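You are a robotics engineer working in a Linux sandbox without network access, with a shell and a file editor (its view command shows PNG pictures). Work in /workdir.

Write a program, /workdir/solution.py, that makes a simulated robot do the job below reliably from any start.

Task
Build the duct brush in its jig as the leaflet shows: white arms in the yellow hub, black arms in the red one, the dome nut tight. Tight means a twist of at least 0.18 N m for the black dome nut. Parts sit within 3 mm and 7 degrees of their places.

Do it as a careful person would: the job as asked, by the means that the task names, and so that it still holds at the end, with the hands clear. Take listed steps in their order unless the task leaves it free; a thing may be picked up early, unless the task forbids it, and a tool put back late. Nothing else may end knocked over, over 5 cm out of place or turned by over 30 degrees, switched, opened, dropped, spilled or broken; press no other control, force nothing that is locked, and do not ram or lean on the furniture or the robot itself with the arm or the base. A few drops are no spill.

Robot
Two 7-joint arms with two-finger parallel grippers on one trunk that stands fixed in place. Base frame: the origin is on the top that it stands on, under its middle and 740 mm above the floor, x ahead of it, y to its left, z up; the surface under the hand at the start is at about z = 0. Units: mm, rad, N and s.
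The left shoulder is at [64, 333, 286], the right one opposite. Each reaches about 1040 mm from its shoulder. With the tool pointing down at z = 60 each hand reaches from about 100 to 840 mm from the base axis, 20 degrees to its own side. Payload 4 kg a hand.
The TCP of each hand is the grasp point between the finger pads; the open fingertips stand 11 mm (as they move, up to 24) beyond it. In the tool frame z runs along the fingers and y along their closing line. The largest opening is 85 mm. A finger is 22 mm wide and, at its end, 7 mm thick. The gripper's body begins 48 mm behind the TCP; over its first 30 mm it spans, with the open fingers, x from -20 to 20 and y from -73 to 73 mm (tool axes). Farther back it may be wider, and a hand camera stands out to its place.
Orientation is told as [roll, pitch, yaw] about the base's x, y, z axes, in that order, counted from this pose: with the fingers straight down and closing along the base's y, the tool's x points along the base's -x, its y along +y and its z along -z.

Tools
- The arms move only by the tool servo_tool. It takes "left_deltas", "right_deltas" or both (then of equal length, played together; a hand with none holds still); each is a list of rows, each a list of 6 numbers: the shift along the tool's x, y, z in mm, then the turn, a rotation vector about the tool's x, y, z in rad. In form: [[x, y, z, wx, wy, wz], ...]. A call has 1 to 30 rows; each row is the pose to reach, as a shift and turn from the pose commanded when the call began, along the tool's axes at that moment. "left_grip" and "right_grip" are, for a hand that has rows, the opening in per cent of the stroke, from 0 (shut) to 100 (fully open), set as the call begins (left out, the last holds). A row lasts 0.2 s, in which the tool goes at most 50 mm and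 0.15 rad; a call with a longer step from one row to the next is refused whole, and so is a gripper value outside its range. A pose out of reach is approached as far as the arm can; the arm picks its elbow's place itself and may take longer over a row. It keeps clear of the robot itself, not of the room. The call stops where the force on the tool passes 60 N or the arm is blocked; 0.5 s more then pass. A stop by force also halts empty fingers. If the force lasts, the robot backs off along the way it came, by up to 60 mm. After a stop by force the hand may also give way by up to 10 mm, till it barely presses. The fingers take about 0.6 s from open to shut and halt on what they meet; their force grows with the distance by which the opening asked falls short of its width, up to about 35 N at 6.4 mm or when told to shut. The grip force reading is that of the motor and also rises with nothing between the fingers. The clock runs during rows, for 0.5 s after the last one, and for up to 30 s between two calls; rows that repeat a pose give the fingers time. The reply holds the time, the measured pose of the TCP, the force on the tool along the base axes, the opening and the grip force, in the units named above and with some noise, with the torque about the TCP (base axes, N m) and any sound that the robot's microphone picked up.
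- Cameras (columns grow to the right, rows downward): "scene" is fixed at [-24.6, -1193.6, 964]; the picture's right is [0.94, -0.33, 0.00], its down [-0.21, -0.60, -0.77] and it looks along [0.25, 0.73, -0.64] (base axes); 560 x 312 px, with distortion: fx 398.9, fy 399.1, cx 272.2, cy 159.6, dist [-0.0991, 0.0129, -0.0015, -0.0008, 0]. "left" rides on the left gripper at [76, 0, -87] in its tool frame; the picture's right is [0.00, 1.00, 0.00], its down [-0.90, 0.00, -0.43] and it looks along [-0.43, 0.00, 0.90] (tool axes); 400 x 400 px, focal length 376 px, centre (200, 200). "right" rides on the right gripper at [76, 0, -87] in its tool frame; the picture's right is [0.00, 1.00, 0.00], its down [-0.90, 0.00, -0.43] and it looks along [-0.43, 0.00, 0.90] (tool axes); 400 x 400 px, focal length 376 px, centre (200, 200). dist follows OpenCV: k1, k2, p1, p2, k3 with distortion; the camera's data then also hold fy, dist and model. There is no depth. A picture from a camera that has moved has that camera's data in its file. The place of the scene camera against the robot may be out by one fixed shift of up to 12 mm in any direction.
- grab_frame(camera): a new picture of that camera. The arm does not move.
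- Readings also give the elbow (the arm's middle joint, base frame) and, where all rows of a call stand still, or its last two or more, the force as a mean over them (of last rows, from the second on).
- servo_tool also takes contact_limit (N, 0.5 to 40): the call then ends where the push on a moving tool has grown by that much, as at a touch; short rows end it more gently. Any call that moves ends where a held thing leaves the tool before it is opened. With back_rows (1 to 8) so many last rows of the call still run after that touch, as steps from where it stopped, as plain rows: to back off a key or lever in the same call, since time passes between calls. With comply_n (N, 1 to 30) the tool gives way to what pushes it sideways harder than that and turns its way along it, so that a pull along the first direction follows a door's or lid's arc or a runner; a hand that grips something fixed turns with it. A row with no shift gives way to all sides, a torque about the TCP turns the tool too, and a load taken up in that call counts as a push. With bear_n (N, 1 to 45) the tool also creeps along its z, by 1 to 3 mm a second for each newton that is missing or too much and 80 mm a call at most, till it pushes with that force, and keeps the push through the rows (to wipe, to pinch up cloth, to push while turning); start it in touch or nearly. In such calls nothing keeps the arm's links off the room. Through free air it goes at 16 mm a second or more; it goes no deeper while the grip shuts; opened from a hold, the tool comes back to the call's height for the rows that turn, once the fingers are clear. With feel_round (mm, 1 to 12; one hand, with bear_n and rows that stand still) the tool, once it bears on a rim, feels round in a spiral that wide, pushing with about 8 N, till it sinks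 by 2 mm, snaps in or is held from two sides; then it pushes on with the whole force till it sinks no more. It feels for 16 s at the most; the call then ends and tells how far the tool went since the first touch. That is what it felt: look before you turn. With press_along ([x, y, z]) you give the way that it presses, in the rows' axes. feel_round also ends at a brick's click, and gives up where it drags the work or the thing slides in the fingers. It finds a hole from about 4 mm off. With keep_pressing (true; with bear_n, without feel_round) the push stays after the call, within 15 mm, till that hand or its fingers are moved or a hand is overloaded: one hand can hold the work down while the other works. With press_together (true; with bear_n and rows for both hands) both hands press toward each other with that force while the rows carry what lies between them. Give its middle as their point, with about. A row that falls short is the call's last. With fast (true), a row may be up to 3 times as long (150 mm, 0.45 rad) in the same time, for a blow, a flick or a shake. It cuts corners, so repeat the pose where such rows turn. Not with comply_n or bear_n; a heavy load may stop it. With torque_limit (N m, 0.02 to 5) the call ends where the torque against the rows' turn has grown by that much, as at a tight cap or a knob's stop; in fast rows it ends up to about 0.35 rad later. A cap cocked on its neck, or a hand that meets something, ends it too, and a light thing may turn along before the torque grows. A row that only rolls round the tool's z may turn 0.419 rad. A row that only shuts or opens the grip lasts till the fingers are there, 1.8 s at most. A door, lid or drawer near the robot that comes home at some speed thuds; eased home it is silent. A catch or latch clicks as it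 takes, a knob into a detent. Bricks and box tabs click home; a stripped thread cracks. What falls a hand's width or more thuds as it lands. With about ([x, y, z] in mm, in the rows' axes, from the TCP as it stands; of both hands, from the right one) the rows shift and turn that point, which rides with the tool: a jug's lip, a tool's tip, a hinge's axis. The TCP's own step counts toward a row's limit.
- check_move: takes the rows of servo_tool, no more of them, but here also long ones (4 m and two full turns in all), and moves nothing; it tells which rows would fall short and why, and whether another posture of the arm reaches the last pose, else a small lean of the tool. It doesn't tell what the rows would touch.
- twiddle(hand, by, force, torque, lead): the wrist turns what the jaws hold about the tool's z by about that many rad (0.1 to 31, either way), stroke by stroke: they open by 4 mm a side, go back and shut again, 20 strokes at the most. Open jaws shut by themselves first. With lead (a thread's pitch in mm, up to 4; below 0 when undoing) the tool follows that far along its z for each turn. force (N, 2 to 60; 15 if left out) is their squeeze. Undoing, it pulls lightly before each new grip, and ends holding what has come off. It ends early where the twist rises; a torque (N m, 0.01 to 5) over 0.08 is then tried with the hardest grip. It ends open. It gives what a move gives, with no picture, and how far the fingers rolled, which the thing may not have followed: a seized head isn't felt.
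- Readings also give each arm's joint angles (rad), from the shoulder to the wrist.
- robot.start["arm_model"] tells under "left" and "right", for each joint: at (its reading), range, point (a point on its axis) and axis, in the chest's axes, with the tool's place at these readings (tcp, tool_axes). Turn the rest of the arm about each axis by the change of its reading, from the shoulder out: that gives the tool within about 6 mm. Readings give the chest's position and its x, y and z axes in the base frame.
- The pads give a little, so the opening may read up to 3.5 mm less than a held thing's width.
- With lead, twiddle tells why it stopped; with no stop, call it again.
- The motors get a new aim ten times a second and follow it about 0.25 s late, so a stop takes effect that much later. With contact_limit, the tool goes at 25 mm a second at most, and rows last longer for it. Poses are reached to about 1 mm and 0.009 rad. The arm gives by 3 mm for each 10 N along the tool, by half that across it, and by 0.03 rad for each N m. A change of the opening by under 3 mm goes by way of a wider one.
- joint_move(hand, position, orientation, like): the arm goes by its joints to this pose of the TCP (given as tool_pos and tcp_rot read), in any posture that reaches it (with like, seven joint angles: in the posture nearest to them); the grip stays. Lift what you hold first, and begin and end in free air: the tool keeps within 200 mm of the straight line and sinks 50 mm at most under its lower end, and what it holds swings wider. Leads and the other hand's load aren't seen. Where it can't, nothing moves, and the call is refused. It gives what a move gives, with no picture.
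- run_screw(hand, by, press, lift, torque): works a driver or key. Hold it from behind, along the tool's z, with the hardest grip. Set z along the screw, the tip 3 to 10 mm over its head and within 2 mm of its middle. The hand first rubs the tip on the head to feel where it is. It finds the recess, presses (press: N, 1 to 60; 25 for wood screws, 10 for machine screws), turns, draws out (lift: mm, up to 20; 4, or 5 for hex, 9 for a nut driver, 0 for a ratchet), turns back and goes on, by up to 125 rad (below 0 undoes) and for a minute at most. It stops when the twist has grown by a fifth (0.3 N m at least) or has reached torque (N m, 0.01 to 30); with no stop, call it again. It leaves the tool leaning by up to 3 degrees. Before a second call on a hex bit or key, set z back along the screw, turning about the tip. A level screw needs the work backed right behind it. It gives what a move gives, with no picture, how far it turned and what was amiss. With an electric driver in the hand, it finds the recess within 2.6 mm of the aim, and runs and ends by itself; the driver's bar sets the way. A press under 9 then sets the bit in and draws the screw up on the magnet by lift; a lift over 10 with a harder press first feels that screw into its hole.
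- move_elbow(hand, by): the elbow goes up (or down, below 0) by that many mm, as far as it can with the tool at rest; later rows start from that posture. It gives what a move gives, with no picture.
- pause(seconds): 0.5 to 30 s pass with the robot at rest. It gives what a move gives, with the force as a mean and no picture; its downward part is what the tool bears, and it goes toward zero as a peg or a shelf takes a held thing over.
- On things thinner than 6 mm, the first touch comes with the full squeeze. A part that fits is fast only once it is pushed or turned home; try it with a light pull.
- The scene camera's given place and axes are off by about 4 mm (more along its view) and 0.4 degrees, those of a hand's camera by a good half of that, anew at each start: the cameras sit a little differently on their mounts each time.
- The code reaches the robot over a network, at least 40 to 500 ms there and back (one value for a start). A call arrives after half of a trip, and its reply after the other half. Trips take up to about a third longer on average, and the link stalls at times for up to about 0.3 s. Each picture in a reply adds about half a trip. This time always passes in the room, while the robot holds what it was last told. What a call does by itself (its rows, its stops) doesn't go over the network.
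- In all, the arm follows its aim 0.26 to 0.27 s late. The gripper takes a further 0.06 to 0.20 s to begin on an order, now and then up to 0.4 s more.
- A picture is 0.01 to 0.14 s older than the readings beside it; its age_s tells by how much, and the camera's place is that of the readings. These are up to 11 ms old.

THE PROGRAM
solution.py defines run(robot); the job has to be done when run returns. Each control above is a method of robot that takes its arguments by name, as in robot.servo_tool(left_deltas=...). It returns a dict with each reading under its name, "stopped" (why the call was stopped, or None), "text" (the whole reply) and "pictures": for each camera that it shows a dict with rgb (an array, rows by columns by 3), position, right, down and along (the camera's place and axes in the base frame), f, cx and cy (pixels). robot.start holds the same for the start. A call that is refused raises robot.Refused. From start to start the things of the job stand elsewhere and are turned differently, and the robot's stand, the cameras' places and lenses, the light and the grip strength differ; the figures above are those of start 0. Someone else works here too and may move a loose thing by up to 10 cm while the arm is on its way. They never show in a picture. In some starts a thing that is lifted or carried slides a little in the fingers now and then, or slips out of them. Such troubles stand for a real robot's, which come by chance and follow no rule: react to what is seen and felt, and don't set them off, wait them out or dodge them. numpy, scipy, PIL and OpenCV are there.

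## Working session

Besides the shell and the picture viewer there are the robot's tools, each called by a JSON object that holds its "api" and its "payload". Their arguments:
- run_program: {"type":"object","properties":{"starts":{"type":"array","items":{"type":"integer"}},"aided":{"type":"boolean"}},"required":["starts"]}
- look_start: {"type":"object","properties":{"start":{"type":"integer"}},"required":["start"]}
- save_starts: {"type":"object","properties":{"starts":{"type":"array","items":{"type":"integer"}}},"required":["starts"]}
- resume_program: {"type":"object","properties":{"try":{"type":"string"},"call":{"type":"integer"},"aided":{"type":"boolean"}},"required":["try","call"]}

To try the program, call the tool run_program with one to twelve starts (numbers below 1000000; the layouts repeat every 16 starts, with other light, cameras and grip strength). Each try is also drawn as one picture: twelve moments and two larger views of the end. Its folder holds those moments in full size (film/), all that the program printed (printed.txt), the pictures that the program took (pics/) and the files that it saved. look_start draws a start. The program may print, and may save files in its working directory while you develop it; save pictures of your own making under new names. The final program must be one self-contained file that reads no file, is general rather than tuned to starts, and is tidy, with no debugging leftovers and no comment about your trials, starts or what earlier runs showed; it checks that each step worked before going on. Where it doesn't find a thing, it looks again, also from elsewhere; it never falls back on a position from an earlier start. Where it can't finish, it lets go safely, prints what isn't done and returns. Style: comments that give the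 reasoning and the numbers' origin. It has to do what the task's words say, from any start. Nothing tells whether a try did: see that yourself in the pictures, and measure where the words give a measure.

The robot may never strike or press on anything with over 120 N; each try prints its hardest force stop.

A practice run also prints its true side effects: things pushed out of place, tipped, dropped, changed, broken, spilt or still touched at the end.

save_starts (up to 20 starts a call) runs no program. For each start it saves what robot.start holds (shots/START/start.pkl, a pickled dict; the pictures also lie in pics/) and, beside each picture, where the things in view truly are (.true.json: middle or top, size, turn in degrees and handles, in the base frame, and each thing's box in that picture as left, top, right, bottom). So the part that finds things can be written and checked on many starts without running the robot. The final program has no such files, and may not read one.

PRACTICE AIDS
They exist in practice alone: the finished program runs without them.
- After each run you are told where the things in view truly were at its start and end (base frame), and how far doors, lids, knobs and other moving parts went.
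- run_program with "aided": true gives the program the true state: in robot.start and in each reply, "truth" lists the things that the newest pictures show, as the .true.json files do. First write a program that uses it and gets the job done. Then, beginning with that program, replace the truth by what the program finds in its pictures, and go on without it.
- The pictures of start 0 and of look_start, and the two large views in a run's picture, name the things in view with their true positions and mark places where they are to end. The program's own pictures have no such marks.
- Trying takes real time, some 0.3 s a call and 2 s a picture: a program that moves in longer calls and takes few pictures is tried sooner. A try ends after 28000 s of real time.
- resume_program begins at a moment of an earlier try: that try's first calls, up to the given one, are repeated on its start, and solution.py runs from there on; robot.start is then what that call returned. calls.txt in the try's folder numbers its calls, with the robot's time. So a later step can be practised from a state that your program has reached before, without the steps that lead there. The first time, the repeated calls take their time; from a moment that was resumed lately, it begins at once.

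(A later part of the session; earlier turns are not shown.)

```bash
cd /workdir && ls && wc -l src/*.py && cat build.sh dev.sh && cat src/p1.py src/p2.py
```

```text
__pycache__
build.sh
core.py
data
dev.sh
dv.py
ed.py
lg.sh
lib0.py
meas.py
mont.py
ortho.py
pics
rp.py
runs
shots
solution.py
src
start0
v
xp.py
  251 src/p1.py
  290 src/p2.py
  320 src/p3.py
  153 src/p4.py
  288 src/p5.py
  218 src/p6.py
  283 src/p7.py
  108 src/tail.py
 1911 total
cd /workdir; cat src/p[0-9].py > core.py
cd /workdir; sh build.sh; cat core.py src/tail.py > solution.py; python -m py_compile solution.py
"""Builds the duct brush in its jig.

Units are mm, rad and N; a pose is a 4 x 4 matrix in the robot's base frame.
"""
from functools import cache
from itertools import product

import cv2
import numpy as np
from scipy import ndimage
from scipy.spatial import cKDTree
from scipy.spatial.transform import Rotation

PI = np.pi
UP = np.array([0., 0., 1.])


class Trouble(Exception):
    """A step did not work; the text says what was seen or felt."""


# ---------------------------------------------------------------- poses

def shift(x=0., y=0., z=0.):
    T = np.eye(4)
    T[:3, 3] = x, y, z
    return T


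def turn(x=0., y=0., z=0.):
    """The pose that only turns, by this rotation vector."""
    T = np.eye(4)
    T[:3, :3] = cv2.Rodrigues(np.array([x, y, z], float))[0]
    return T


def inv(T):
    U = np.eye(4)
    U[:3, :3] = T[:3, :3].T
    U[:3, 3] = -T[:3, 3] @ T[:3, :3]
    return U


def apply(T, points):
    return np.asarray(points) @ T[:3, :3].T + T[:3, 3]


def rotvec(T):
    return Rotation.from_matrix(T[:3, :3]).as_rotvec()


def norm(v):
    return np.linalg.norm(v, axis=-1)


def wrap(angle, period=2 * PI):
    return (angle + period / 2) % period - period / 2


def gap(A, B):
    """The distance and the angle between two poses."""
    return norm(A[:3, 3] - B[:3, 3]), norm(rotvec(inv(A) @ B))


def between(A, B, s):
    D = inv(A) @ B
    return A @ shift(*D[:3, 3] * s) @ turn(*rotvec(D) * s)


def heading(T):
    return np.arctan2(T[1, 0], T[0, 0])


def lean(T):
    """The angle between a pose's z and the upright."""
    return np.arccos(np.clip(T[2, 2], -1, 1))


# Fingers straight down; the tool's x, and with it the camera, points along -x.
DOWN = np.diag([-1., 1., -1., 1.])


# ---------------------------------------------------------------- arms

class Hand:
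    """One arm with its gripper and camera.

    Its moves are planned for the posture with the elbow straight up (third joint
    at zero), in which the joint angles follow from the pose in closed form.
    """

    def __init__(self, link, name):
        self.link, self.name = link, name
        self.side = 1 if name == 'left' else -1
        start = link.robot.start
        model = start['arm_model'][name]
        points = np.array(model['point'])
        self.shoulder = points[1] @ np.array(start['chest axes']) + start['chest position']
        self.upper = norm(points[3] - points[1])
        self.fore = norm(points[5] - points[3])
        self.reach = norm(np.array(model['tcp']) - points[5])
        self.range = np.array(model['range'])
        roll, bend = self.side * UP, [0, 1, 0]
        self.axes = np.array([-roll, bend, roll, bend, roll, bend, roll])
        self.aim = self.pose      # rows count from the pose last commanded, not from the one read
        self.parked = False
        self.trail = []           # the routes it has taken since it last parked, gripped or let go
        self.cast = self.mount = None                 # its camera's colour cast and error on its mount
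        self.part = self.grasp = self.hold = None     # what it holds, how, and that part's pose in the tool's frame

    def read(self, what):
        return self.link.last[f'{self.name}_{what}']

    @property
    def pose(self):
        T = shift(*self.read('tool_pos'))
        T[:3, :3] = Rotation.from_euler('xyz', self.read('tcp_rot')).as_matrix()
        return T @ DOWN

    @property
    def width(self):
        return self.read('gripper_width')

    def joints(self, T):
        """The joint angles for a pose, or None where the wrist is out of reach."""
        d = T[:3, 3] - self.reach * T[:3, 2] - self.shoulder
        a, b, c = self.upper, self.fore, norm(d)
        if not a - b < c < a + b:
            return None
        azimuth = np.arctan2(d[1], d[0])
        bend = PI - np.arccos((a * a + b * b - c * c) / (2 * a * b))
        lift = np.arctan2(norm(d[:2]), d[2]) - np.arccos((a * a + c * c - b * b) / (2 * a * c))
        M = (turn(z=azimuth) @ turn(y=lift + bend))[:3, :3].T @ T[:3, :3] * [-1, -1, 1]
        return np.array([-self.side * azimuth, lift, 0, bend,
                         self.side * np.arctan2(M[1, 2], M[0, 2]), np.arccos(np.clip(M[2, 2], -1, 1)),
                         self.side * np.arctan2(M[2, 1], -M[2, 0])])

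    def frames(self, q):
        """The frame of each joint, and last the tool's; in turn the joints roll about their z and bend about their y."""
        frames = [shift(*self.shoulder)]
        for i, length in enumerate((0, self.upper, 0, self.fore, 0, 0, self.reach)):
            frames.append(frames[-1] @ turn(*self.axes[i] * q[i]) @ shift(z=length))
        return frames[:7] + [frames[7] @ turn(z=PI)]

    def chain(self, q):
        """The elbow, the wrist and the tool's pose at these joint angles."""
        frames = self.frames(q)
        return frames[2][:3, 3], frames[4][:3, 3], frames[7]

    def elbows(self, poses):
        """Where the elbow will be at each of these poses: servo_tool takes the least joint motion for each step."""
        q, found = np.array(self.read('joint angles')), []
        error = self.read('elbow') - self.chain(q)[0]
        for A, B in zip([self.aim, *poses], poses):
            for s in np.linspace(0, 1, int(gap(A, B)[0] / 25) + 3)[1:]:
                *frames, tool = self.frames(q)
                axes = [frame[:3, :3] @ axis for frame, axis in zip(frames, self.axes)]
                slopes = np.array([[*np.cross(axis, tool[:3, 3] - frame[:3, 3]), *axis] for frame, axis in zip(frames, axes)])
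                T = between(A, B, s)
                q = q + np.linalg.pinv(slopes.T) @ np.r_[T[:3, 3] - tool[:3, 3], rotvec(T @ inv(tool))]
            found.append(self.chain(q)[0] + error)
        return np.array(found)

    def slack(self, T):
        """How far (rad) a pose keeps from the joints' stops and from a stretched arm or wrist."""
        q = self.joints(T)
        if q is None:
            return -1.
        room = np.minimum(q - self.range[:, 0], self.range[:, 1] - q)
        room[[0, 4, 6]] -= 0.2      # these three take up the elbow's sideways wander
        room[3] *= 3                # the elbow's bend is not touched by it
        return min(room.min(), q[3] - 0.3, q[5] - 0.25)

    def path(self, A, B):
        """Poses from A to B along which every joint turns evenly, so that none meets its stop."""
        a, b = self.joints(A), self.joints(B)
        n = int(np.abs(b - a).max() / 0.12) + 1
        return [self.chain(a + (b - a) * (i + 1) / n)[2] for i in range(n)]

    def rows(self, poses):
        steps = [inv(self.aim) @ T for T in poses]
        return {f'{self.name}_deltas': [[float(v) for v in (*D[:3, 3], *rotvec(D))] for D in steps]}

    def can_follow(self, poses):
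        """Asks the robot whether the arm would get through these poses without meeting the robot itself."""
        some = [poses[round(i)] for i in np.linspace(0, len(poses) - 1, min(len(poses), 30))]
        return 'would meet' not in self.link.call('check_move', **self.rows(some))['text']

    def servo(self, poses, grip=None, **options):
        """One servo call with a row for each pose; grip is the opening in mm. Returns why it stopped."""
        options.update(self.rows(poses))
        if grip is not None:
            options[f'{self.name}_grip'] = float(np.clip(grip / 0.85, 0, 100))
        stopped = self.link.call('servo_tool', **options)['stopped']
        if stopped or 'bear_n' in options or 'comply_n' in options:
            self.aim = self.pose
            return stopped
        # Poses are reached to about 1 mm and 0.009 rad; a miss beyond that means that the aim was misjudged.
        far, angle = gap(self.pose, poses[-1])
        self.aim = between(self.pose, poses[-1], 0.7 / max(1, far, angle / 0.009))
        return 'the arm fell short' if far > 12 or angle > 0.1 else None

    def move(self, *poses, grip=None, step=45., **options):
        """Goes through the poses in straight lines, step mm a row; returns why it stopped, or None."""
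        todo = list(poses)
        while todo:
            at, rows = self.aim, []
            # A call ends before its turn nears half a circle, where rotation vectors jump.
            while todo and len(rows) < 30 and gap(self.aim, at)[1] < 2.6:
                far, angle = gap(at, todo[0])
                n = int(max(far / step, angle / 0.135)) + 1
                at = between(at, todo[0], 1 / n)
                rows.append(at)
                if n == 1:
                    todo.pop(0)
            stopped = self.servo(rows, grip, **options)
            if stopped:
                return stopped
        return None

    def go(self, *poses, **options):
        """A move through free air."""
        if stopped := self.move(*poses, **options):
            raise Trouble(f'the {self.name} hand was stopped: {stopped}')

    def grip(self, opening):
        self.servo([self.aim], opening)

    def swing(self, T):
        """Goes to a pose by the joints, which also sets the elbow straight up again."""
        self.link.call('joint_move', hand=self.name, position=T[:3, 3].tolist(), like=self.joints(T).tolist(),
                       orientation=Rotation.from_matrix((T @ DOWN)[:3, :3]).as_euler('xyz').tolist())
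        self.aim = T if gap(self.pose, T)[0] < 3 else self.pose

    def shot(self):
        return self.link.call('grab_frame', camera=self.name)['pictures'][self.name], self.pose, self.width


class Link:
    """The robot with its latest readings."""

    def __init__(self, robot):
        self.robot, self.last = robot, robot.start

    def call(self, tool, **arguments):
        try:
            reply = getattr(self.robot, tool)(**arguments)
        except self.robot.Refused as refusal:
            raise Trouble(f'{tool} was refused: {refusal}') from None
        self.last = {**self.last, **reply}
        return self.last


# ---------------------------------------------------------------- shapes
# All sizes were measured from close pictures. Every shape is a list of convex pieces, each
# given by its corners. A part's frame lies in the middle of its foot, with z up as it is built in.

def ring(radius, *heights, n=48):
    a = np.arange(n) * 2 * PI / n
    return np.vstack([np.c_[radius * np.cos(a), radius * np.sin(a), np.full(n, z)] for z in heights])


def hexagon(*heights, across=12.):
    """The arbor's section, with one flat facing x."""
    return apply(turn(z=PI / 6), ring(across / np.sqrt(3), *heights, n=6))


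def box(xs, ys, zs):
    return np.array([[x, y, z] for x in xs for y in ys for z in zs], float)


def fingertip(opening):
    """How far the fingertips stand beyond the TCP (felt on the table)."""
    return np.interp(opening, [0, 12, 30, 42, 60, 85], [24, 24.5, 23.7, 22.1, 18.5, 11])


def finger_pieces(opening):
    """Pad, finger, knuckle and linkage of both sides, in the tool's frame."""
    y, tip, part = opening / 2, fingertip(opening), opening / 85
    linkage = [[x, *yz] for x in (-14, 14) for yz in ((y + 15, tip - 42), (20, -85), (y + 31, tip - 46),
                                                      (62 + 8 * part, -60 - 24 * part))]
    pieces = [box((-11, 11), (y, y + 7), (tip - 37.5, tip)), box((-8, 8), (y + 7, y + 16), (tip - 42, tip - 11)),
              box((-19.5, 19.5), (y + 2, y + 19), (-55, tip - 37)), np.array(linkage)]
    return [piece * [1, side, 1] for piece in pieces for side in (1, -1)]


# Palm, wrist and hand camera.
BODY_PIECES = [box((-20, 20), (-38, 38), (-78, -48)), box((-40, 40), (-40, 40), (-310, -78)),
               box((40, 100), (-48, 48), (-125, -78))]
CAMERA = np.array([76., 0., -87.])
GAZE = np.array([-0.432, 0., 0.902])

ARMS, HUBS = ('white', 'black'), ('yellow', 'red')
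NAMES = dict(jig='jig', arbor='arbor', yellow='yellow hub', red='red hub', white='white arm',
             black='black arm', disc='cover disc', nut='dome nut')
BRUSH_RADIUS, BRUSH_TOP = 124., 110.
POCKET_RADIUS, POCKET_FLOOR = 36., 4.
# The red hub's pockets lie between the flats of its bore, the yellow hub's face them.
POCKETS = {kind: [turn(z=first + k * PI / 3) @ shift(POCKET_RADIUS, 0, POCKET_FLOOR) for k in range(6)]
           for kind, first in (('yellow', 0.), ('red', PI / 6))}
BLOCK = box((-8, 8), (-6, 6), (0, 24))
WIRE = shift(z=18) @ turn(y=PI / 2)     # its z runs along an arm's wire
BRISTLES = apply(WIRE, ring(11.5, 21, 86, n=16))
DOME = np.vstack([ring(15.7, 0, 15, n=24)] +
                 [ring(15.7 * np.cos(a), 18 + 16.5 * np.sin(a), n=24) for a in np.linspace(0, 1.2, 6)])
SOLIDS = dict(
    jig=[ring(65, 0, 15), np.vstack([ring(24, 15), ring(20, 42)])],
    arbor=[hexagon(0, 22), ring(16, 22, 27, n=24), hexagon(27, 83), ring(4, 83, 115, n=12)],
    disc=[ring(48.7, 0, 4.2), ring(13, 4, 17, n=24)], nut=[DOME],
    **{kind: [ring(48.7, 0, 15.8), ring(13, 16, 28, n=24)] for kind in HUBS},
    **{kind: [BLOCK, BRISTLES, apply(WIRE, ring(1.5, 8, 21, n=4))] for kind in ARMS})


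class Part:
    def __init__(self, kind, pose):
        self.kind, self.pose = kind, pose
        self.support = 0.       # the share of its outline that was found in the pictures
        self.tried = []         # the (hand, grasp) pairs already used on it

    @property
    def middle(self):
        low, high = (f(np.vstack(SOLIDS[self.kind]), 0) for f in (np.min, np.max))
        return apply(self.pose, (low + high) / 2)

    @property
    def upright(self):
        return lean(self.pose) < 0.45

    def solids(self):
        return [apply(self.pose, piece) for piece in SOLIDS[self.kind]]


# ---------------------------------------------------------------- pictures

def ramp(x, zero, one):
    return np.clip((x - zero) / (one - zero), 0, 1)


def blur(image, sigma):
    return cv2.GaussianBlur(image, (0, 0), sigma)


def chroma(rgb):
    """log(R / G) and log(B / G), which shade and exposure leave alone."""
    logs = np.log(blur(rgb.astype(np.float32), 0.9) + 4)
    return logs[..., 0] - logs[..., 1], logs[..., 2] - logs[..., 1]


def colour_cast(pictures):
    """A camera's colour cast, from the table's green, which lies at (-0.14, -0.11) without one."""
    both = np.concatenate([np.stack(chroma(p['rgb']), -1)[:250].reshape(-1, 2) for p in pictures])
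    # The grey fingers in the lower corners say roughly where grey lies; the table is far larger.
    grey = np.median(np.concatenate([np.stack(chroma(p['rgb']), -1)[310:380, [8, 16, 384, 392]].reshape(-1, 2)
                                     for p in pictures]), 0)
    green = grey + [-0.14, -0.11]
    for radius in (0.09, 0.06, 0.05, 0.05):
        green = np.median(both[norm(both - green) < radius], 0)
    return green - [-0.14, -0.11]


class View:
    """A hand camera's picture, with maps (0 to 1) of what each pixel shows."""

    def __init__(self, picture, tool, opening, cast, mount):
        self.told = shift(*picture['position'])
        self.told[:3, :3] = Rotation.from_matrix(np.c_[picture['right'], picture['down'], picture['along']]).as_matrix()
        self.tool, self.opening = tool, opening
        self.f, self.centre = picture['f'], np.array([picture['cx'], picture['cy']]) - 0.5
        rgb = picture['rgb'].astype(np.float32)
        self.shape = rgb.shape[:2]
        self.place(mount)

        u, v = (c - np.float32(k) for c, k in zip(chroma(rgb), cast))
        # The table (-0.14, -0.11), the boards (0.16, -0.29) and their blends lie on one line;
        # greyness is the distance from it, 1 at the colourless parts.
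        greyness = (0.51 * u + 0.86 * v) / 0.166 + 1
        yellow, red = ramp(v, -0.5, -0.8), ramp(u + 0.5 * v, 0.25, 0.65)
        blue = ramp(v - 0.6 * u, 0.12, 0.3)
        grey = ramp(greyness, 0.2, 0.8) * (1 - red) * (1 - blue)
        ground = ramp(greyness, 0.65, 0.35) * (1 - yellow)
        # Table and boards are about as bright in green, so that channel scales the brightness.
        level = np.median(rgb[..., 1][self.free & (ground >= min(0.5, ground[self.free].max()))])
        self.rgb = blur(rgb / level, 0.5)
        light = self.rgb[..., 1]
        wood = ground * ramp(u - 0.6 * v, 0.05, 0.2)
        self.maps = dict(yellow=yellow, red=red, blue=blue, grey=grey, ground=ground, light=light,
                         wood=wood, green=(ground - wood) * ramp(light, 0.45, 0.65), dark=ramp(light, 0.9, 0.1),
                         white=grey * ramp(light, 0.55, 0.95), black=ramp(light, 1.0, 0.6) * (0.15 + 0.85 * grey))
        for kind in ARMS:       # bristles stand in rows 3 mm apart
            self.maps[kind + ' fuzz'] = blur(self.maps[kind], 2.2)

    def place(self, mount):
        """Sets the camera's error on its mount (None while unknown) and masks the fingers."""
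        self.pose = self.told if mount is None else self.told @ mount
        # A mount that is 5 mm off moves the fingers by 20 pixels.
        self.free = self.beside([apply(self.tool, piece) for piece in finger_pieces(self.opening)],
                                20 if mount is None else 2)

    def beside(self, pieces, margin):
        """The pixels that keep this many pixels from the pieces."""
        hidden = np.zeros(self.shape, np.uint8)
        for piece in pieces:
            cv2.fillConvexPoly(hidden, cv2.convexHull(np.int32(self.project(piece))), 1)
        return cv2.dilate(hidden, np.ones((2 * margin + 1,) * 2, np.uint8)) == 0

    def project(self, points, pose=None):
        local = apply(inv(self.pose if pose is None else pose), points)
        return local[..., :2] / np.maximum(local[..., 2:], 5) * self.f + self.centre

    def sample(self, image, pixels):
        pixels = np.float32(pixels)
        return cv2.remap(image, pixels[..., 0], pixels[..., 1], cv2.INTER_LINEAR, borderMode=cv2.BORDER_REPLICATE)

    def shows(self, pixels, border=4):
        size = np.array(self.shape[::-1])
        cells = np.clip(np.round(pixels).astype(int), 0, size - 1)
        return ((pixels > border) & (pixels < size - 1 - border)).all(-1) & self.free[cells[..., 1], cells[..., 0]]


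class Grid:
    """A map of the table; columns run along x and rows along y."""

    def __init__(self, low, high, cell):
        self.low, self.cell = np.array(low, float), cell
        self.size = tuple(int(n) for n in (np.array(high) - self.low) / cell + 1)
        self.xy = np.stack(np.meshgrid(*[self.low[i] + cell * np.arange(self.size[i]) for i in (0, 1)]), -1)

    def blank(self):
        return np.zeros(self.size[::-1], np.float32)

    def cells(self, points):
        return (np.asarray(points)[..., :2] - self.low) / self.cell

    def at(self, image, points):
        cells = np.clip(np.round(self.cells(points)).astype(int), 0, np.array(self.size) - 1)
        return image[cells[..., 1], cells[..., 0]]

    def footprint(self, piece, grow=0.):
        mask = np.zeros(self.size[::-1], np.uint8)
        hull = cv2.convexHull(np.int32(self.cells(piece) * 8))
        cv2.fillConvexPoly(mask, hull, 1, shift=3)
        if grow:
            cv2.polylines(mask, [hull], True, 1, max(1, round(2 * grow / self.cell)), shift=3)
        return mask > 0

    def lay(self, view, image, z):
        """The image as it would lie on the level z; zero where the view does not show that level."""
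        world = np.array([[self.cell, 0, self.low[0]], [0, self.cell, self.low[1]], [0, 0, z], [0, 0, 1]])
        lens = np.array([[view.f, 0, view.centre[0]], [0, view.f, view.centre[1]], [0, 0, 1]])
        return cv2.warpPerspective(np.float32(image), lens @ (inv(view.pose) @ world)[:3], self.size,
                                   flags=cv2.INTER_LINEAR | cv2.WARP_INVERSE_MAP)

    def mosaic(self, views, names, z, covers=()):
        """The mean of the views' maps on the level z; steep sight counts most, as it has least parallax."""
        sums, total = {name: self.blank() for name in names}, self.blank()
        for view in views:
            slant = norm(self.xy - view.pose[:2, 3]) / (view.pose[2, 3] - z)
            weight, shown = np.float32(1 / (1 + (slant / 0.4) ** 4)), view.free & view.beside(covers, 3)
            total += weight * self.lay(view, shown, z)
            for name in names:
                sums[name] += weight * self.lay(view, view.maps[name] * shown, z)
        return {name: image / (total + 1e-4) for name, image in sums.items()}, total > 0.01


# ---------------------------------------------------------------- finding parts

def patch(xs, ys):
    """Points that fill a rectangle and its mirror image across the x axis."""
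    points = box(np.arange(xs[0], xs[1] + 0.1), np.arange(ys[0], ys[1] + 0.1), [0])
    return np.vstack([points, points * [1, -1, 1]])


def annulus(inner, outer):
    points = patch((-outer, outer), (0, outer))
    return points[(norm(points) >= inner) & (norm(points) <= outer)]


# How each part looks from above: its pose on the table, the number of headings to try, and marks.
# A mark is a map, where it is high, where it is low, and how much the latter counts; the marks multiply.
LYING_ARBOR = shift(z=19.3) @ turn(y=PI / 2 + 0.136) @ turn(z=PI / 2)      # it rests on its flange and on its tip
LOOKS = dict(
    jig=[(shift(), 1, [('blue', annulus(10, 58), annulus(71, 77), 1.)])],
    disc=[(shift(), 1, [('grey', annulus(16, 43), annulus(54, 60), 1.)])],
    nut=[(shift(), 1, [('black', annulus(0, 12), annulus(22, 27), 1.)])],
    arbor=[(shift(), 1, [('white', annulus(9, 14), annulus(20, 25), 1.)]),
           (LYING_ARBOR, 90, [('white', patch((2, 112), (0, 2)), patch((34, 112), (11, 15)), 1.),
                              ('white', patch((22, 27), (0, 9)), patch((36, 46), (11, 15)), 0.5)])],
    **{kind: [(shift(), 1, [(kind, annulus(0, 44), annulus(54, 60), 1.)])] for kind in HUBS},
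    **{kind: [(shift(), 72, [(kind, patch((24, 82), (3, 9)),
                              np.vstack([patch((24, 82), (16, 19)), patch((91, 97), (0, 10))]), 1.),
                             ('white', patch((-5, 5), (0, 4)),
                              np.vstack([patch((11, 16), (5, 10)), patch((-16, -12), (0, 5))]), 1.)])]
       for kind in ARMS})
MOSAIC_MAPS = ('blue', 'grey', 'white', 'black', 'yellow', 'red', 'wood', 'green', 'ground')
MOSAIC_LEVEL = 22.      # about the height of what shows of most parts


def match(grid, maps, marks, headings):
    """For each cell the best score of a part's marks, and the heading that gives it."""
    best, best_heading = grid.blank(), grid.blank()
    for angle in np.arange(headings) * 2 * PI / headings:
        score = 1.
        for name, high, low, weight in marks:
            cells = np.round(apply(turn(z=angle), np.vstack([high, low]))[:, :2] / grid.cell).astype(int)
            corner = np.minimum(cells.min(0), 0)
            kernel = np.zeros((np.maximum(cells.max(0), 0) - corner + 1)[::-1], np.float32)
            np.add.at(kernel, tuple((cells - corner).T[::-1]),
                      np.r_[np.full(len(high), 1 / len(high)), np.full(len(low), -weight / len(low))])
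            answer = cv2.filter2D(maps[name], -1, kernel, anchor=tuple(int(c) for c in -corner),
                                  borderType=cv2.BORDER_CONSTANT)
            score = score * np.clip(answer, 0, 1) ** (1 / len(marks))
        best_heading[score > best] = angle
        best = np.maximum(best, score)
    return best, best_heading


def find(grid, maps, wanted, favour):
    """The likeliest parts, up to so many of each kind, to about 4 mm; favour weighs the cells."""
    answers = [(kind, rest, *match(grid, maps, marks, headings))
               for kind, count in wanted.items() if count for rest, headings, marks in LOOKS[kind]]
    on_board = blur(maps['wood'], 12 / grid.cell) > 0.5 * blur(maps['ground'], 12 / grid.cell)
    parts = []
    while answers:
        kind, rest, score, headings = max(answers, key=lambda a: (a[2] * favour).max())
        cell = np.unravel_index((score * favour).argmax(), score.shape)
        if score[cell] * (favour[cell] > 0) < 0.45:     # true parts score 0.65 or more
            break
        part = Part(kind, shift(*grid.xy[cell], 9. * on_board[cell]) @ turn(z=headings[cell]) @ rest)
        part.score = score[cell]
        parts.append(part)
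        if sum(p.kind == kind for p in parts) == wanted[kind]:
            answers = [a for a in answers if a[0] != kind]
        # No other part can lie on this one.
        covered = np.any([grid.footprint(piece, 5) for piece in part.solids()], 0)
        for other, other_rest, other_score, other_headings in answers:
            other_score[covered] = 0
            if other_rest is LYING_ARBOR or other in ARMS:
                for reach in (30, 55, 80):
                    other_score[grid.at(covered, grid.xy + reach * np.stack(
                        [np.cos(other_headings), np.sin(other_headings)], -1))] = 0
    return parts
```

```bash
cd /workdir && cat src/p3.py
```

```text
# ---------------------------------------------------------------- measuring parts
# A part is measured by laying the outlines of its pieces on the edges in the pictures. An outline is
# (corners, map, sharp, covers): the map is higher inside than outside (None: any edge will do), a sharp
# outline is finished on the plain colour edge, and covers are pieces that can hide it.

def hub_outlines(kind):
    return [(SOLIDS[kind][0], kind, True, []), (ring(48.7, 15.7), None, True, [])] + [
        (apply(pocket, box((-8.2, 8.2), (-6.2, 6.2), [11.7])), 'dark', True, [SOLIDS[kind][1]])
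        for pocket in POCKETS[kind]]


def arm_outlines(kind, up):
    """The bristles, and the block's face that looks up; its edges are bevelled by 0.8 mm."""
    face = (box((-7.7, 7.7), (-5.6, 5.6), [23.3]) if abs(up[1]) < 0.7 else
            box((-7.8, 7.8), [5.4 * np.sign(up[1])], (0.4, 23.6)))
    return [(face, 'white', True, [BRISTLES]), (BRISTLES, kind + ' fuzz', False, [BLOCK])]


def outlines(part):
    kind, solids = part.kind, SOLIDS[part.kind]
    if kind == 'jig':
        return [(solids[0], 'blue', False, []), (ring(65, 15, n=64), None, True, []),
                (ring(20, 42), None, True, []), (hexagon(42, across=12.1), 'dark', True, [])]
    if kind in HUBS:
        return hub_outlines(kind)
    if kind in ARMS:
        return arm_outlines(kind, part.pose[2, :3])
    if kind == 'disc':
        return [(solids[0], 'grey', True, []), (ring(12.8, 16.8), None, True, []), (ring(7.5, 16.5), None, True, [])]
    if kind == 'nut':
        return [(DOME, 'black', True, [])]
    stub, flange, shaft, neck = solids
    if part.upright:        # the upright shaft mirrors the table; only flange and thread stand out
        return [(ring(15.8, 26.6), 'white', True, [shaft, neck]), (ring(3.9, 102, 114.5, n=12), 'white', True, [])]
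    return [(stub, 'white', False, [flange]), (flange, 'white', False, [stub, shaft]),
            (shaft, 'white', False, [flange, neck]), (neck, 'white', True, [shaft])]


def hull(view, points):
    """The corners on a piece's outline in a picture, their pixels, and the outward normals of its sides."""
    pixels = view.project(points)
    order = cv2.convexHull(np.float32(pixels), returnPoints=False)[:, 0]
    sides = np.roll(pixels[order], -1, 0) - pixels[order]
    return order, pixels[order], sides[:, ::-1] * [1, -1] / (norm(sides)[:, None] + 1e-9)


def trace(view, pose, outline, covers=()):
    """Points every few pixels along what shows of an outline: in the part's frame, as pixels, and their normals."""
    corners = outline[0]
    order, pixels, normals = hull(view, apply(pose, corners))
    lengths = norm(np.roll(pixels, -1, 0) - pixels)
    ends = np.cumsum(lengths)
    marks = np.arange(1.5, ends[-1], max(3., ends[-1] / 90))
    side = np.searchsorted(ends, marks)
    back = ((ends[side] - marks) / lengths[side])[:, None]
    points = corners[order[side]] * back + corners[np.roll(order, -1)[side]] * (1 - back)
    pixels, normals = view.project(apply(pose, points)), normals[side]
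    keep = view.shows(pixels) & view.shows(pixels + 2 * normals)
    for cover in [apply(pose, piece) for piece in outline[3]] + list(covers):
        _, rim, outward = hull(view, cover)
        keep &= ((pixels[:, None] - rim) * outward).sum(-1).max(1) > 2
    return points[keep], pixels[keep], normals[keep]


def edge_profile(view, name, pixels, normals, offsets):
    """How strong an edge (about 0 to 1) lies at each offset along each normal."""
    along = normals[:, None, ::-1] * [1, -1]
    spots = pixels[:, None] + offsets[:, None] * normals[:, None]
    image = view.rgb if name is None else view.maps[name]
    span = 2.5 if name and 'fuzz' in name else 0.8 if name is None else 1.3
    inner, outer = (sum(view.sample(image, spots + s * span * normals[:, None] + k * along) for k in (-1, 0, 1)) / 3
                    for s in (-1, 1))
    return norm(inner - outer) * 2.5 if name is None else (inner - outer) * 1.6


def match_edges(view, pose, lines, radius, covers):
    """Outline points with the edge found near each: points, edge pixels, normals, weights, outline numbers."""
    found = []
    for number, outline in enumerate(lines):
        _, name, sharp, _ = outline
        if name is None and radius > 4:
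            continue
        points, pixels, normals = trace(view, pose, outline, covers)
        if not len(points):
            continue
        offsets = np.arange(-radius - 1, radius + 1.01, 0.5 if radius > 3 else 0.25)
        strength = edge_profile(view, None if sharp and radius <= 2 else name, pixels, normals, offsets)
        middle = strength[:, 1:-1]
        peaks = (middle >= strength[:, :-2]) & (middle >= strength[:, 2:])
        pull = np.minimum(middle, 1 + middle / 20) * peaks * np.exp(-0.7 * (offsets[1:-1] / radius) ** 2)
        best = pull.argmax(1)
        rows = np.arange(len(best))
        weights = ramp(middle[rows, best] * peaks[rows, best], 0.08, 0.4) * (0.5 if 'fuzz' in str(name) else 1.)
        found.append((points, pixels + offsets[best + 1, None] * normals, normals, weights, np.full(len(best), number)))
    return [np.concatenate(column) for column in zip(*found)]


# How far a pose may stray from its guess: x, y, z in mm, then turns about them, in the part's frame.
LOOSE = np.array([20, 20, 20, 0.3, 0.3, 0.3])
LEVEL = np.array([20, 20, 20, 1e-4, 1e-4, 0.3])
ON_TABLE = np.array([20, 20, 0.5, 1e-4, 1e-4, 0.3])


def fit(part, views, play=LOOSE, radii=(10, 6, 3, 2, 1.5), covers=(), lines=None, pivot=None, mount=None):
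    """The part moved onto its edges in the views; its support is the share of outline that found them.

    The play counts from the pivot, a pose in the part's frame (else from the middle of the outlines).
    Given a mount (a list with one pose), the camera's error on its mount is fitted as well.
    """
    lines = lines or outlines(part)
    pivot = shift(*np.vstack([line[0] for line in lines]).mean(0)) if pivot is None else pivot
    spread = np.r_[play, [3, 3, 3, 0.01, 0.01, 0.01] if mount else []]      # the mount's, as the task gives it
    x = np.zeros(len(spread))
    if mount:
        x[6:] = np.r_[mount[0][:3, 3], rotvec(mount[0])] / spread[6:]

    def unpack(x):
        step = x * spread
        pose = part.pose @ pivot @ shift(*step[:3]) @ turn(*step[3:6]) @ inv(pivot)
        return pose, shift(*step[6:9]) @ turn(*step[9:]) if mount else None

    def errors(x):
        pose, error = unpack(x)
        return np.concatenate([((view.project(apply(pose, m[0]), view.told @ error if mount else None) - m[1])
                                * m[2]).sum(1) for view, m in matches])

    result = Part(part.kind, part.pose)
    for radius in radii:
        matches = [(view, m) for view in views if (m := match_edges(view, result.pose, lines, radius, covers))]
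        if not matches:
            return result
        weights = np.concatenate([m[3] for _, m in matches])
        for _ in range(4):      # Gauss-Newton; edges far from their outline count less and less
            off = errors(x)
            slopes = np.stack([(errors(x + 1e-3 * unit) - off) / 1e-3 for unit in np.eye(len(x))], 1)
            w = 0.3 * weights / (1 + (off / (0.4 * radius)) ** 2)       # neighbouring points err alike
            x = x - np.linalg.solve(slopes.T @ (w[:, None] * slopes) + np.eye(len(x)), slopes.T @ (w * off) + x)
        result.pose, error = unpack(x)
        if mount:
            mount[0] = error
            for view in views:
                view.place(error)
    numbers = np.concatenate([m[4] for _, m in matches])
    soft = np.array(['fuzz' in str(line[1]) for line in lines])[numbers]
    good = np.minimum(weights * (1 + soft), 1) * (np.abs(errors(x)) < np.where(soft, 2.5, 1.))
    result.support = np.mean([good[numbers == n].mean() for n in np.unique(numbers)])
    return result


def best_spin(part, views, lines, covers=()):
    """The part turned about its axis so that these outlines, which repeat every 60 degrees, lie on edges."""
    angles = np.radians(np.arange(-30, 30, 2.))
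    scores = np.zeros(len(angles))
    for i, angle in enumerate(angles):
        for view in views:
            for outline in lines:
                _, pixels, normals = trace(view, part.pose @ turn(z=angle), outline, covers)
                if len(pixels):
                    scores[i] += edge_profile(view, outline[1], pixels, normals, np.zeros(1)).clip(0, 1).sum()
    return Part(part.kind, part.pose @ turn(z=angles[ndimage.gaussian_filter1d(scores, 1, mode='wrap').argmax()]))


def arbor_spin(part, views):
    """The upright arbor turned so that the six edges of its shaft and taper lie on the faint lines between its faces."""
    angles = np.radians(np.arange(0, 360, 2.))
    heights = np.arange(29., 87., 1.)
    radii = np.interp(heights, [82.5, 88], [6.85, 4.3])
    scores = np.zeros(len(angles))
    for view in views:
        eye = apply(inv(part.pose), view.pose[:3, 3])
        facing = np.cos(angles - np.arctan2(eye[1], eye[0]))
        pixels = view.project(apply(part.pose, np.stack(np.broadcast_arrays(
            np.cos(angles)[:, None] * radii, np.sin(angles)[:, None] * radii, heights), -1)))
        along = pixels[:, -8] - pixels[:, 0]
        across = (along[:, ::-1] * [1, -1] / norm(along)[:, None])[:, None] * 0.8
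        step = view.sample(view.rgb, pixels + across) - view.sample(view.rgb, pixels - across)
        strength = np.sqrt(norm(ndimage.uniform_filter1d(step, 7, axis=1))).mean(1)
        # Only edges well inside the silhouette tell the turn; the silhouette itself hardly changes.
        weight = ramp(facing, 0.45, 0.65)
        scores += weight * (strength - np.average(strength, weights=weight))
    scores = ndimage.gaussian_filter1d(scores.reshape(6, -1).sum(0), 1, mode='wrap')
    return Part('arbor', part.pose @ turn(z=angles[scores.argmax()] - PI / 6))


def levelled(part, views, doubt):
    """A part whose lean is within the doubt of its measure is taken to stand flat."""
    if lean(part.pose) > doubt:
        return part
    middle = Part(part.kind, shift()).middle
    flat = shift(*part.middle) @ turn(z=heading(part.pose)) @ shift(*-middle)
    return fit(Part(part.kind, flat), views, LEVEL * [1, 1, 1, 1, 1, 1e-3 if part.kind == 'nut' else 1], (4, 2, 1.5))


def measure(guess, views, covers=()):
    """A part's pose from close views, in whichever of its ways of lying fits best."""
    kind = guess.kind
    if kind == 'jig' or kind in HUBS:
        lines, play = outlines(guess), ON_TABLE if kind == 'jig' else LOOSE
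        keyed = 3 if kind == 'jig' else 2
        part = fit(guess, views, play * [1, 1, 1, 1, 1, 1e-3], (16, 8, 4, 3), covers, lines[:keyed])
        return fit(best_spin(part, views, lines[keyed:], covers), views, play, (5, 3, 2, 1.5), covers)
    if kind == 'disc':
        return fit(guess, views, LOOSE * [1, 1, 1, 1, 1, 1e-3], (16, 8, 4, 3, 2, 1.5), covers)
    if kind == 'arbor' and guess.upright:
        part = fit(guess, views, LEVEL * [1, 1, 1, 1, 1, 1e-3])
        part.pose = arbor_spin(part, views).pose
        return part
    if kind == 'arbor':
        return fit(guess, views, [20, 20, 20, 0.04, 0.1, 1e-4])
    if kind == 'nut':
        centre = guess.pose @ shift(z=17)
        ways = [shift(), turn(x=PI)] + [turn(z=k * PI / 3) @ turn(y=PI / 2) for k in range(6)]
        fits = [fit(Part(kind, centre @ way @ shift(z=-17)), views, LOOSE * [1, 1, 1, 1, 1, 1e-3]) for way in ways]
        nut = max(fits, key=lambda part: part.support)
        return levelled(nut, views, 0.16) if nut.upright else nut
    # An arm stands on its block, or lies on either side, the bristles lifting its tip by 14 degrees.
    ways = [shift()] + [turn(y=-0.24) @ shift(z=7.5) @ turn(x=side * PI / 2) @ shift(z=-18) for side in (1, -1)]
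    fits = [fit(Part(kind, guess.pose @ way), views, [20, 20, 20, 0.06, 0.3, 0.3]) for way in ways]
    return levelled(max(fits, key=lambda part: part.support), views, 0.075)


# ---------------------------------------------------------------- the bench

def square(grid, size):
    return np.ones((int(size / grid.cell) | 1,) * 2, np.uint8)


def solid_blocks(grid, mask, size):
    """What is left of a mask where squares of this size fit in, once its holes are filled."""
    return cv2.morphologyEx(np.uint8(ndimage.binary_fill_holes(mask)), cv2.MORPH_OPEN, square(grid, size)) > 0


def table_edges(grid, views):
    """The table's front, right and left edge, as far as it has been seen."""
    maps, seen = grid.mosaic(views, ('green', 'light'), 0.)
    xs, ys = (grid.low[i] + grid.cell * np.flatnonzero((maps['green'] > 0.5).sum(i) * grid.cell > 60) for i in (0, 1))
    if not len(xs) or not len(ys):
        raise Trouble('the pictures show no table')
    # The floor is green too, but darker by 0.45 or more (log); no other step of over 0.16 runs the table's whole depth.
    x, y = grid.xy[0, :, 0], grid.xy[:, 0, 1]
    light = ndimage.uniform_filter1d(np.log(maps['light'] + 0.05), 9, axis=1)
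    step = (np.roll(light, 3, 0) - np.roll(light, -3, 0)) * np.roll(seen, 3, 0) * np.roll(seen, -3, 0)
    drops = y[np.percentile(step[:, (x > 40) & (x < 500)] * np.sign(y)[:, None], 25, axis=1) > 0.3]
    return xs[-1], max([ys[0], *drops[drops < 0]]), min([ys[-1], *drops[drops > 0]])


class Bench:
    """The walls and the height of all that stands on the table, other than the parts."""

    def __init__(self, shoulders):
        """Until it has been seen, the table is taken to be full, and a wall to stand right by the left arm."""
        self.grid, self.shoulders = Grid((-60, -900), (860, 900), 2.), shoulders
        self.walls = [680., -2000., 442.]       # front, right, left
        self.height = np.float32(np.interp(self.grid.xy[..., 0], [560, 700], [170, 330]))
        self.table = self.open = None

    def learn(self, views):
        grid = self.grid
        x, y = grid.xy[..., 0], grid.xy[..., 1]
        maps, seen = grid.mosaic(views, ('wood', 'white', 'ground'), 5.)
        front, right, left = table_edges(grid, views)
        self.table = (x < front) & (y > right) & (y < left)

        def walled(beyond):     # walls are white; an edge that was not seen counts as one
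            strip = seen & (beyond > 15) & (beyond < 60)
            return strip.sum() < 200 or maps['white'][strip].mean() > 0.5
        self.walls = [front, right if walled(right - y) else -2000., left if walled(y - left) else 2000.]

        self.height = grid.blank()
        boards = cv2.morphologyEx(np.uint8((maps['wood'] > 0.5) & self.table), cv2.MORPH_OPEN, square(grid, 14))
        for contour in cv2.findContours(boards, cv2.RETR_EXTERNAL, cv2.CHAIN_APPROX_SIMPLE)[0]:
            if cv2.contourArea(contour) * grid.cell ** 2 > 150 ** 2:
                self.add_board(cv2.boxPoints(cv2.minAreaRect(contour)) * grid.cell + grid.low, (left + right) / 2)

        # The basket shows sharply on the level of its rim, 105 mm; the cloth in it may stand higher.
        back = self.table & (x > 300)
        tall = solid_blocks(grid, (grid.mosaic(views, ('ground',), 105.)[0]['ground'] < 0.7) & back, 140)
        self.height[tall] = 108
        self.height[ndimage.binary_erosion(tall, iterations=15)] = 135
        # The white leaflet leans back by 40 degrees, up to 300 mm; its foot lies 16 mm before its white face.
        white = blur(maps['white'], 20) > 0.55 * blur(np.float32(seen & (maps['ground'] < 0.7)), 20)
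        leaflet = solid_blocks(grid, (tall | (maps['ground'] < 0.7)) & back & white, 100)
        if leaflet.any():
            foot = np.percentile(x[leaflet], 2) - 16
            under = (x > foot) & (y > y[leaflet].min() - 20) & (y < y[leaflet].max() + 4)
            self.height[under] = np.minimum(25 + 1.3 * (x[under] - foot), 330)
        # The arms' own bases and the trunk between them, with the distance that the robot keeps from them.
        for spot, radius in [(s[:2], 56) for s in self.shoulders] + [((0, 0), 75)]:
            self.height[norm(grid.xy - spot) < radius] = 340
        self.open = self.table & (self.height < 35) & (x > 70)

    def add_board(self, corners, middle):
        """A board is 9 mm thick, with a rail along its inner edge; the left one also bears the arbor's holder."""
        side = np.sign(corners[:, 1].mean() - middle)
        inner = corners[np.argsort(side * corners[:, 1])[:2]]
        near, far = inner[np.argsort(inner[:, 0])]
        frame = shift(*far) @ turn(z=np.arctan2(*(far - near)[::-1]))
        pieces = [(np.c_[corners, np.zeros(4)], 9.5),
                  (apply(frame, box((-270, -8), (side * 17, side * 41), [0])), 16.5)]
        if side > 0:
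            pieces.append((apply(frame @ shift(-56, 198), ring(18, 0)), 30))
        for piece, top in pieces:
            self.height[self.grid.footprint(piece)] = top

    def search(self, views, wanted, loose, built, around=None):
        """Finds the wanted parts (kind: count), all over the table or around a point, leaving aside the known ones."""
        if around is None:
            grid = Grid(self.grid.xy[self.table].min(0), self.grid.xy[self.table].max(0), 2.)
        else:
            grid = Grid(around[:2] - 190, around[:2] + 190, 1.5)
        maps, _ = grid.mosaic(views, MOSAIC_MAPS, MOSAIC_LEVEL, [piece for part in built for piece in part.solids()])
        free = self.grid.at(self.open, grid.xy)
        for part in loose:
            for piece in part.solids():
                free &= ~grid.footprint(piece, 4)
        for image in maps.values():
            image *= free
        return find(grid, maps, wanted, free if around is None else free * (1 - norm(grid.xy - around[:2]) / 600))
```

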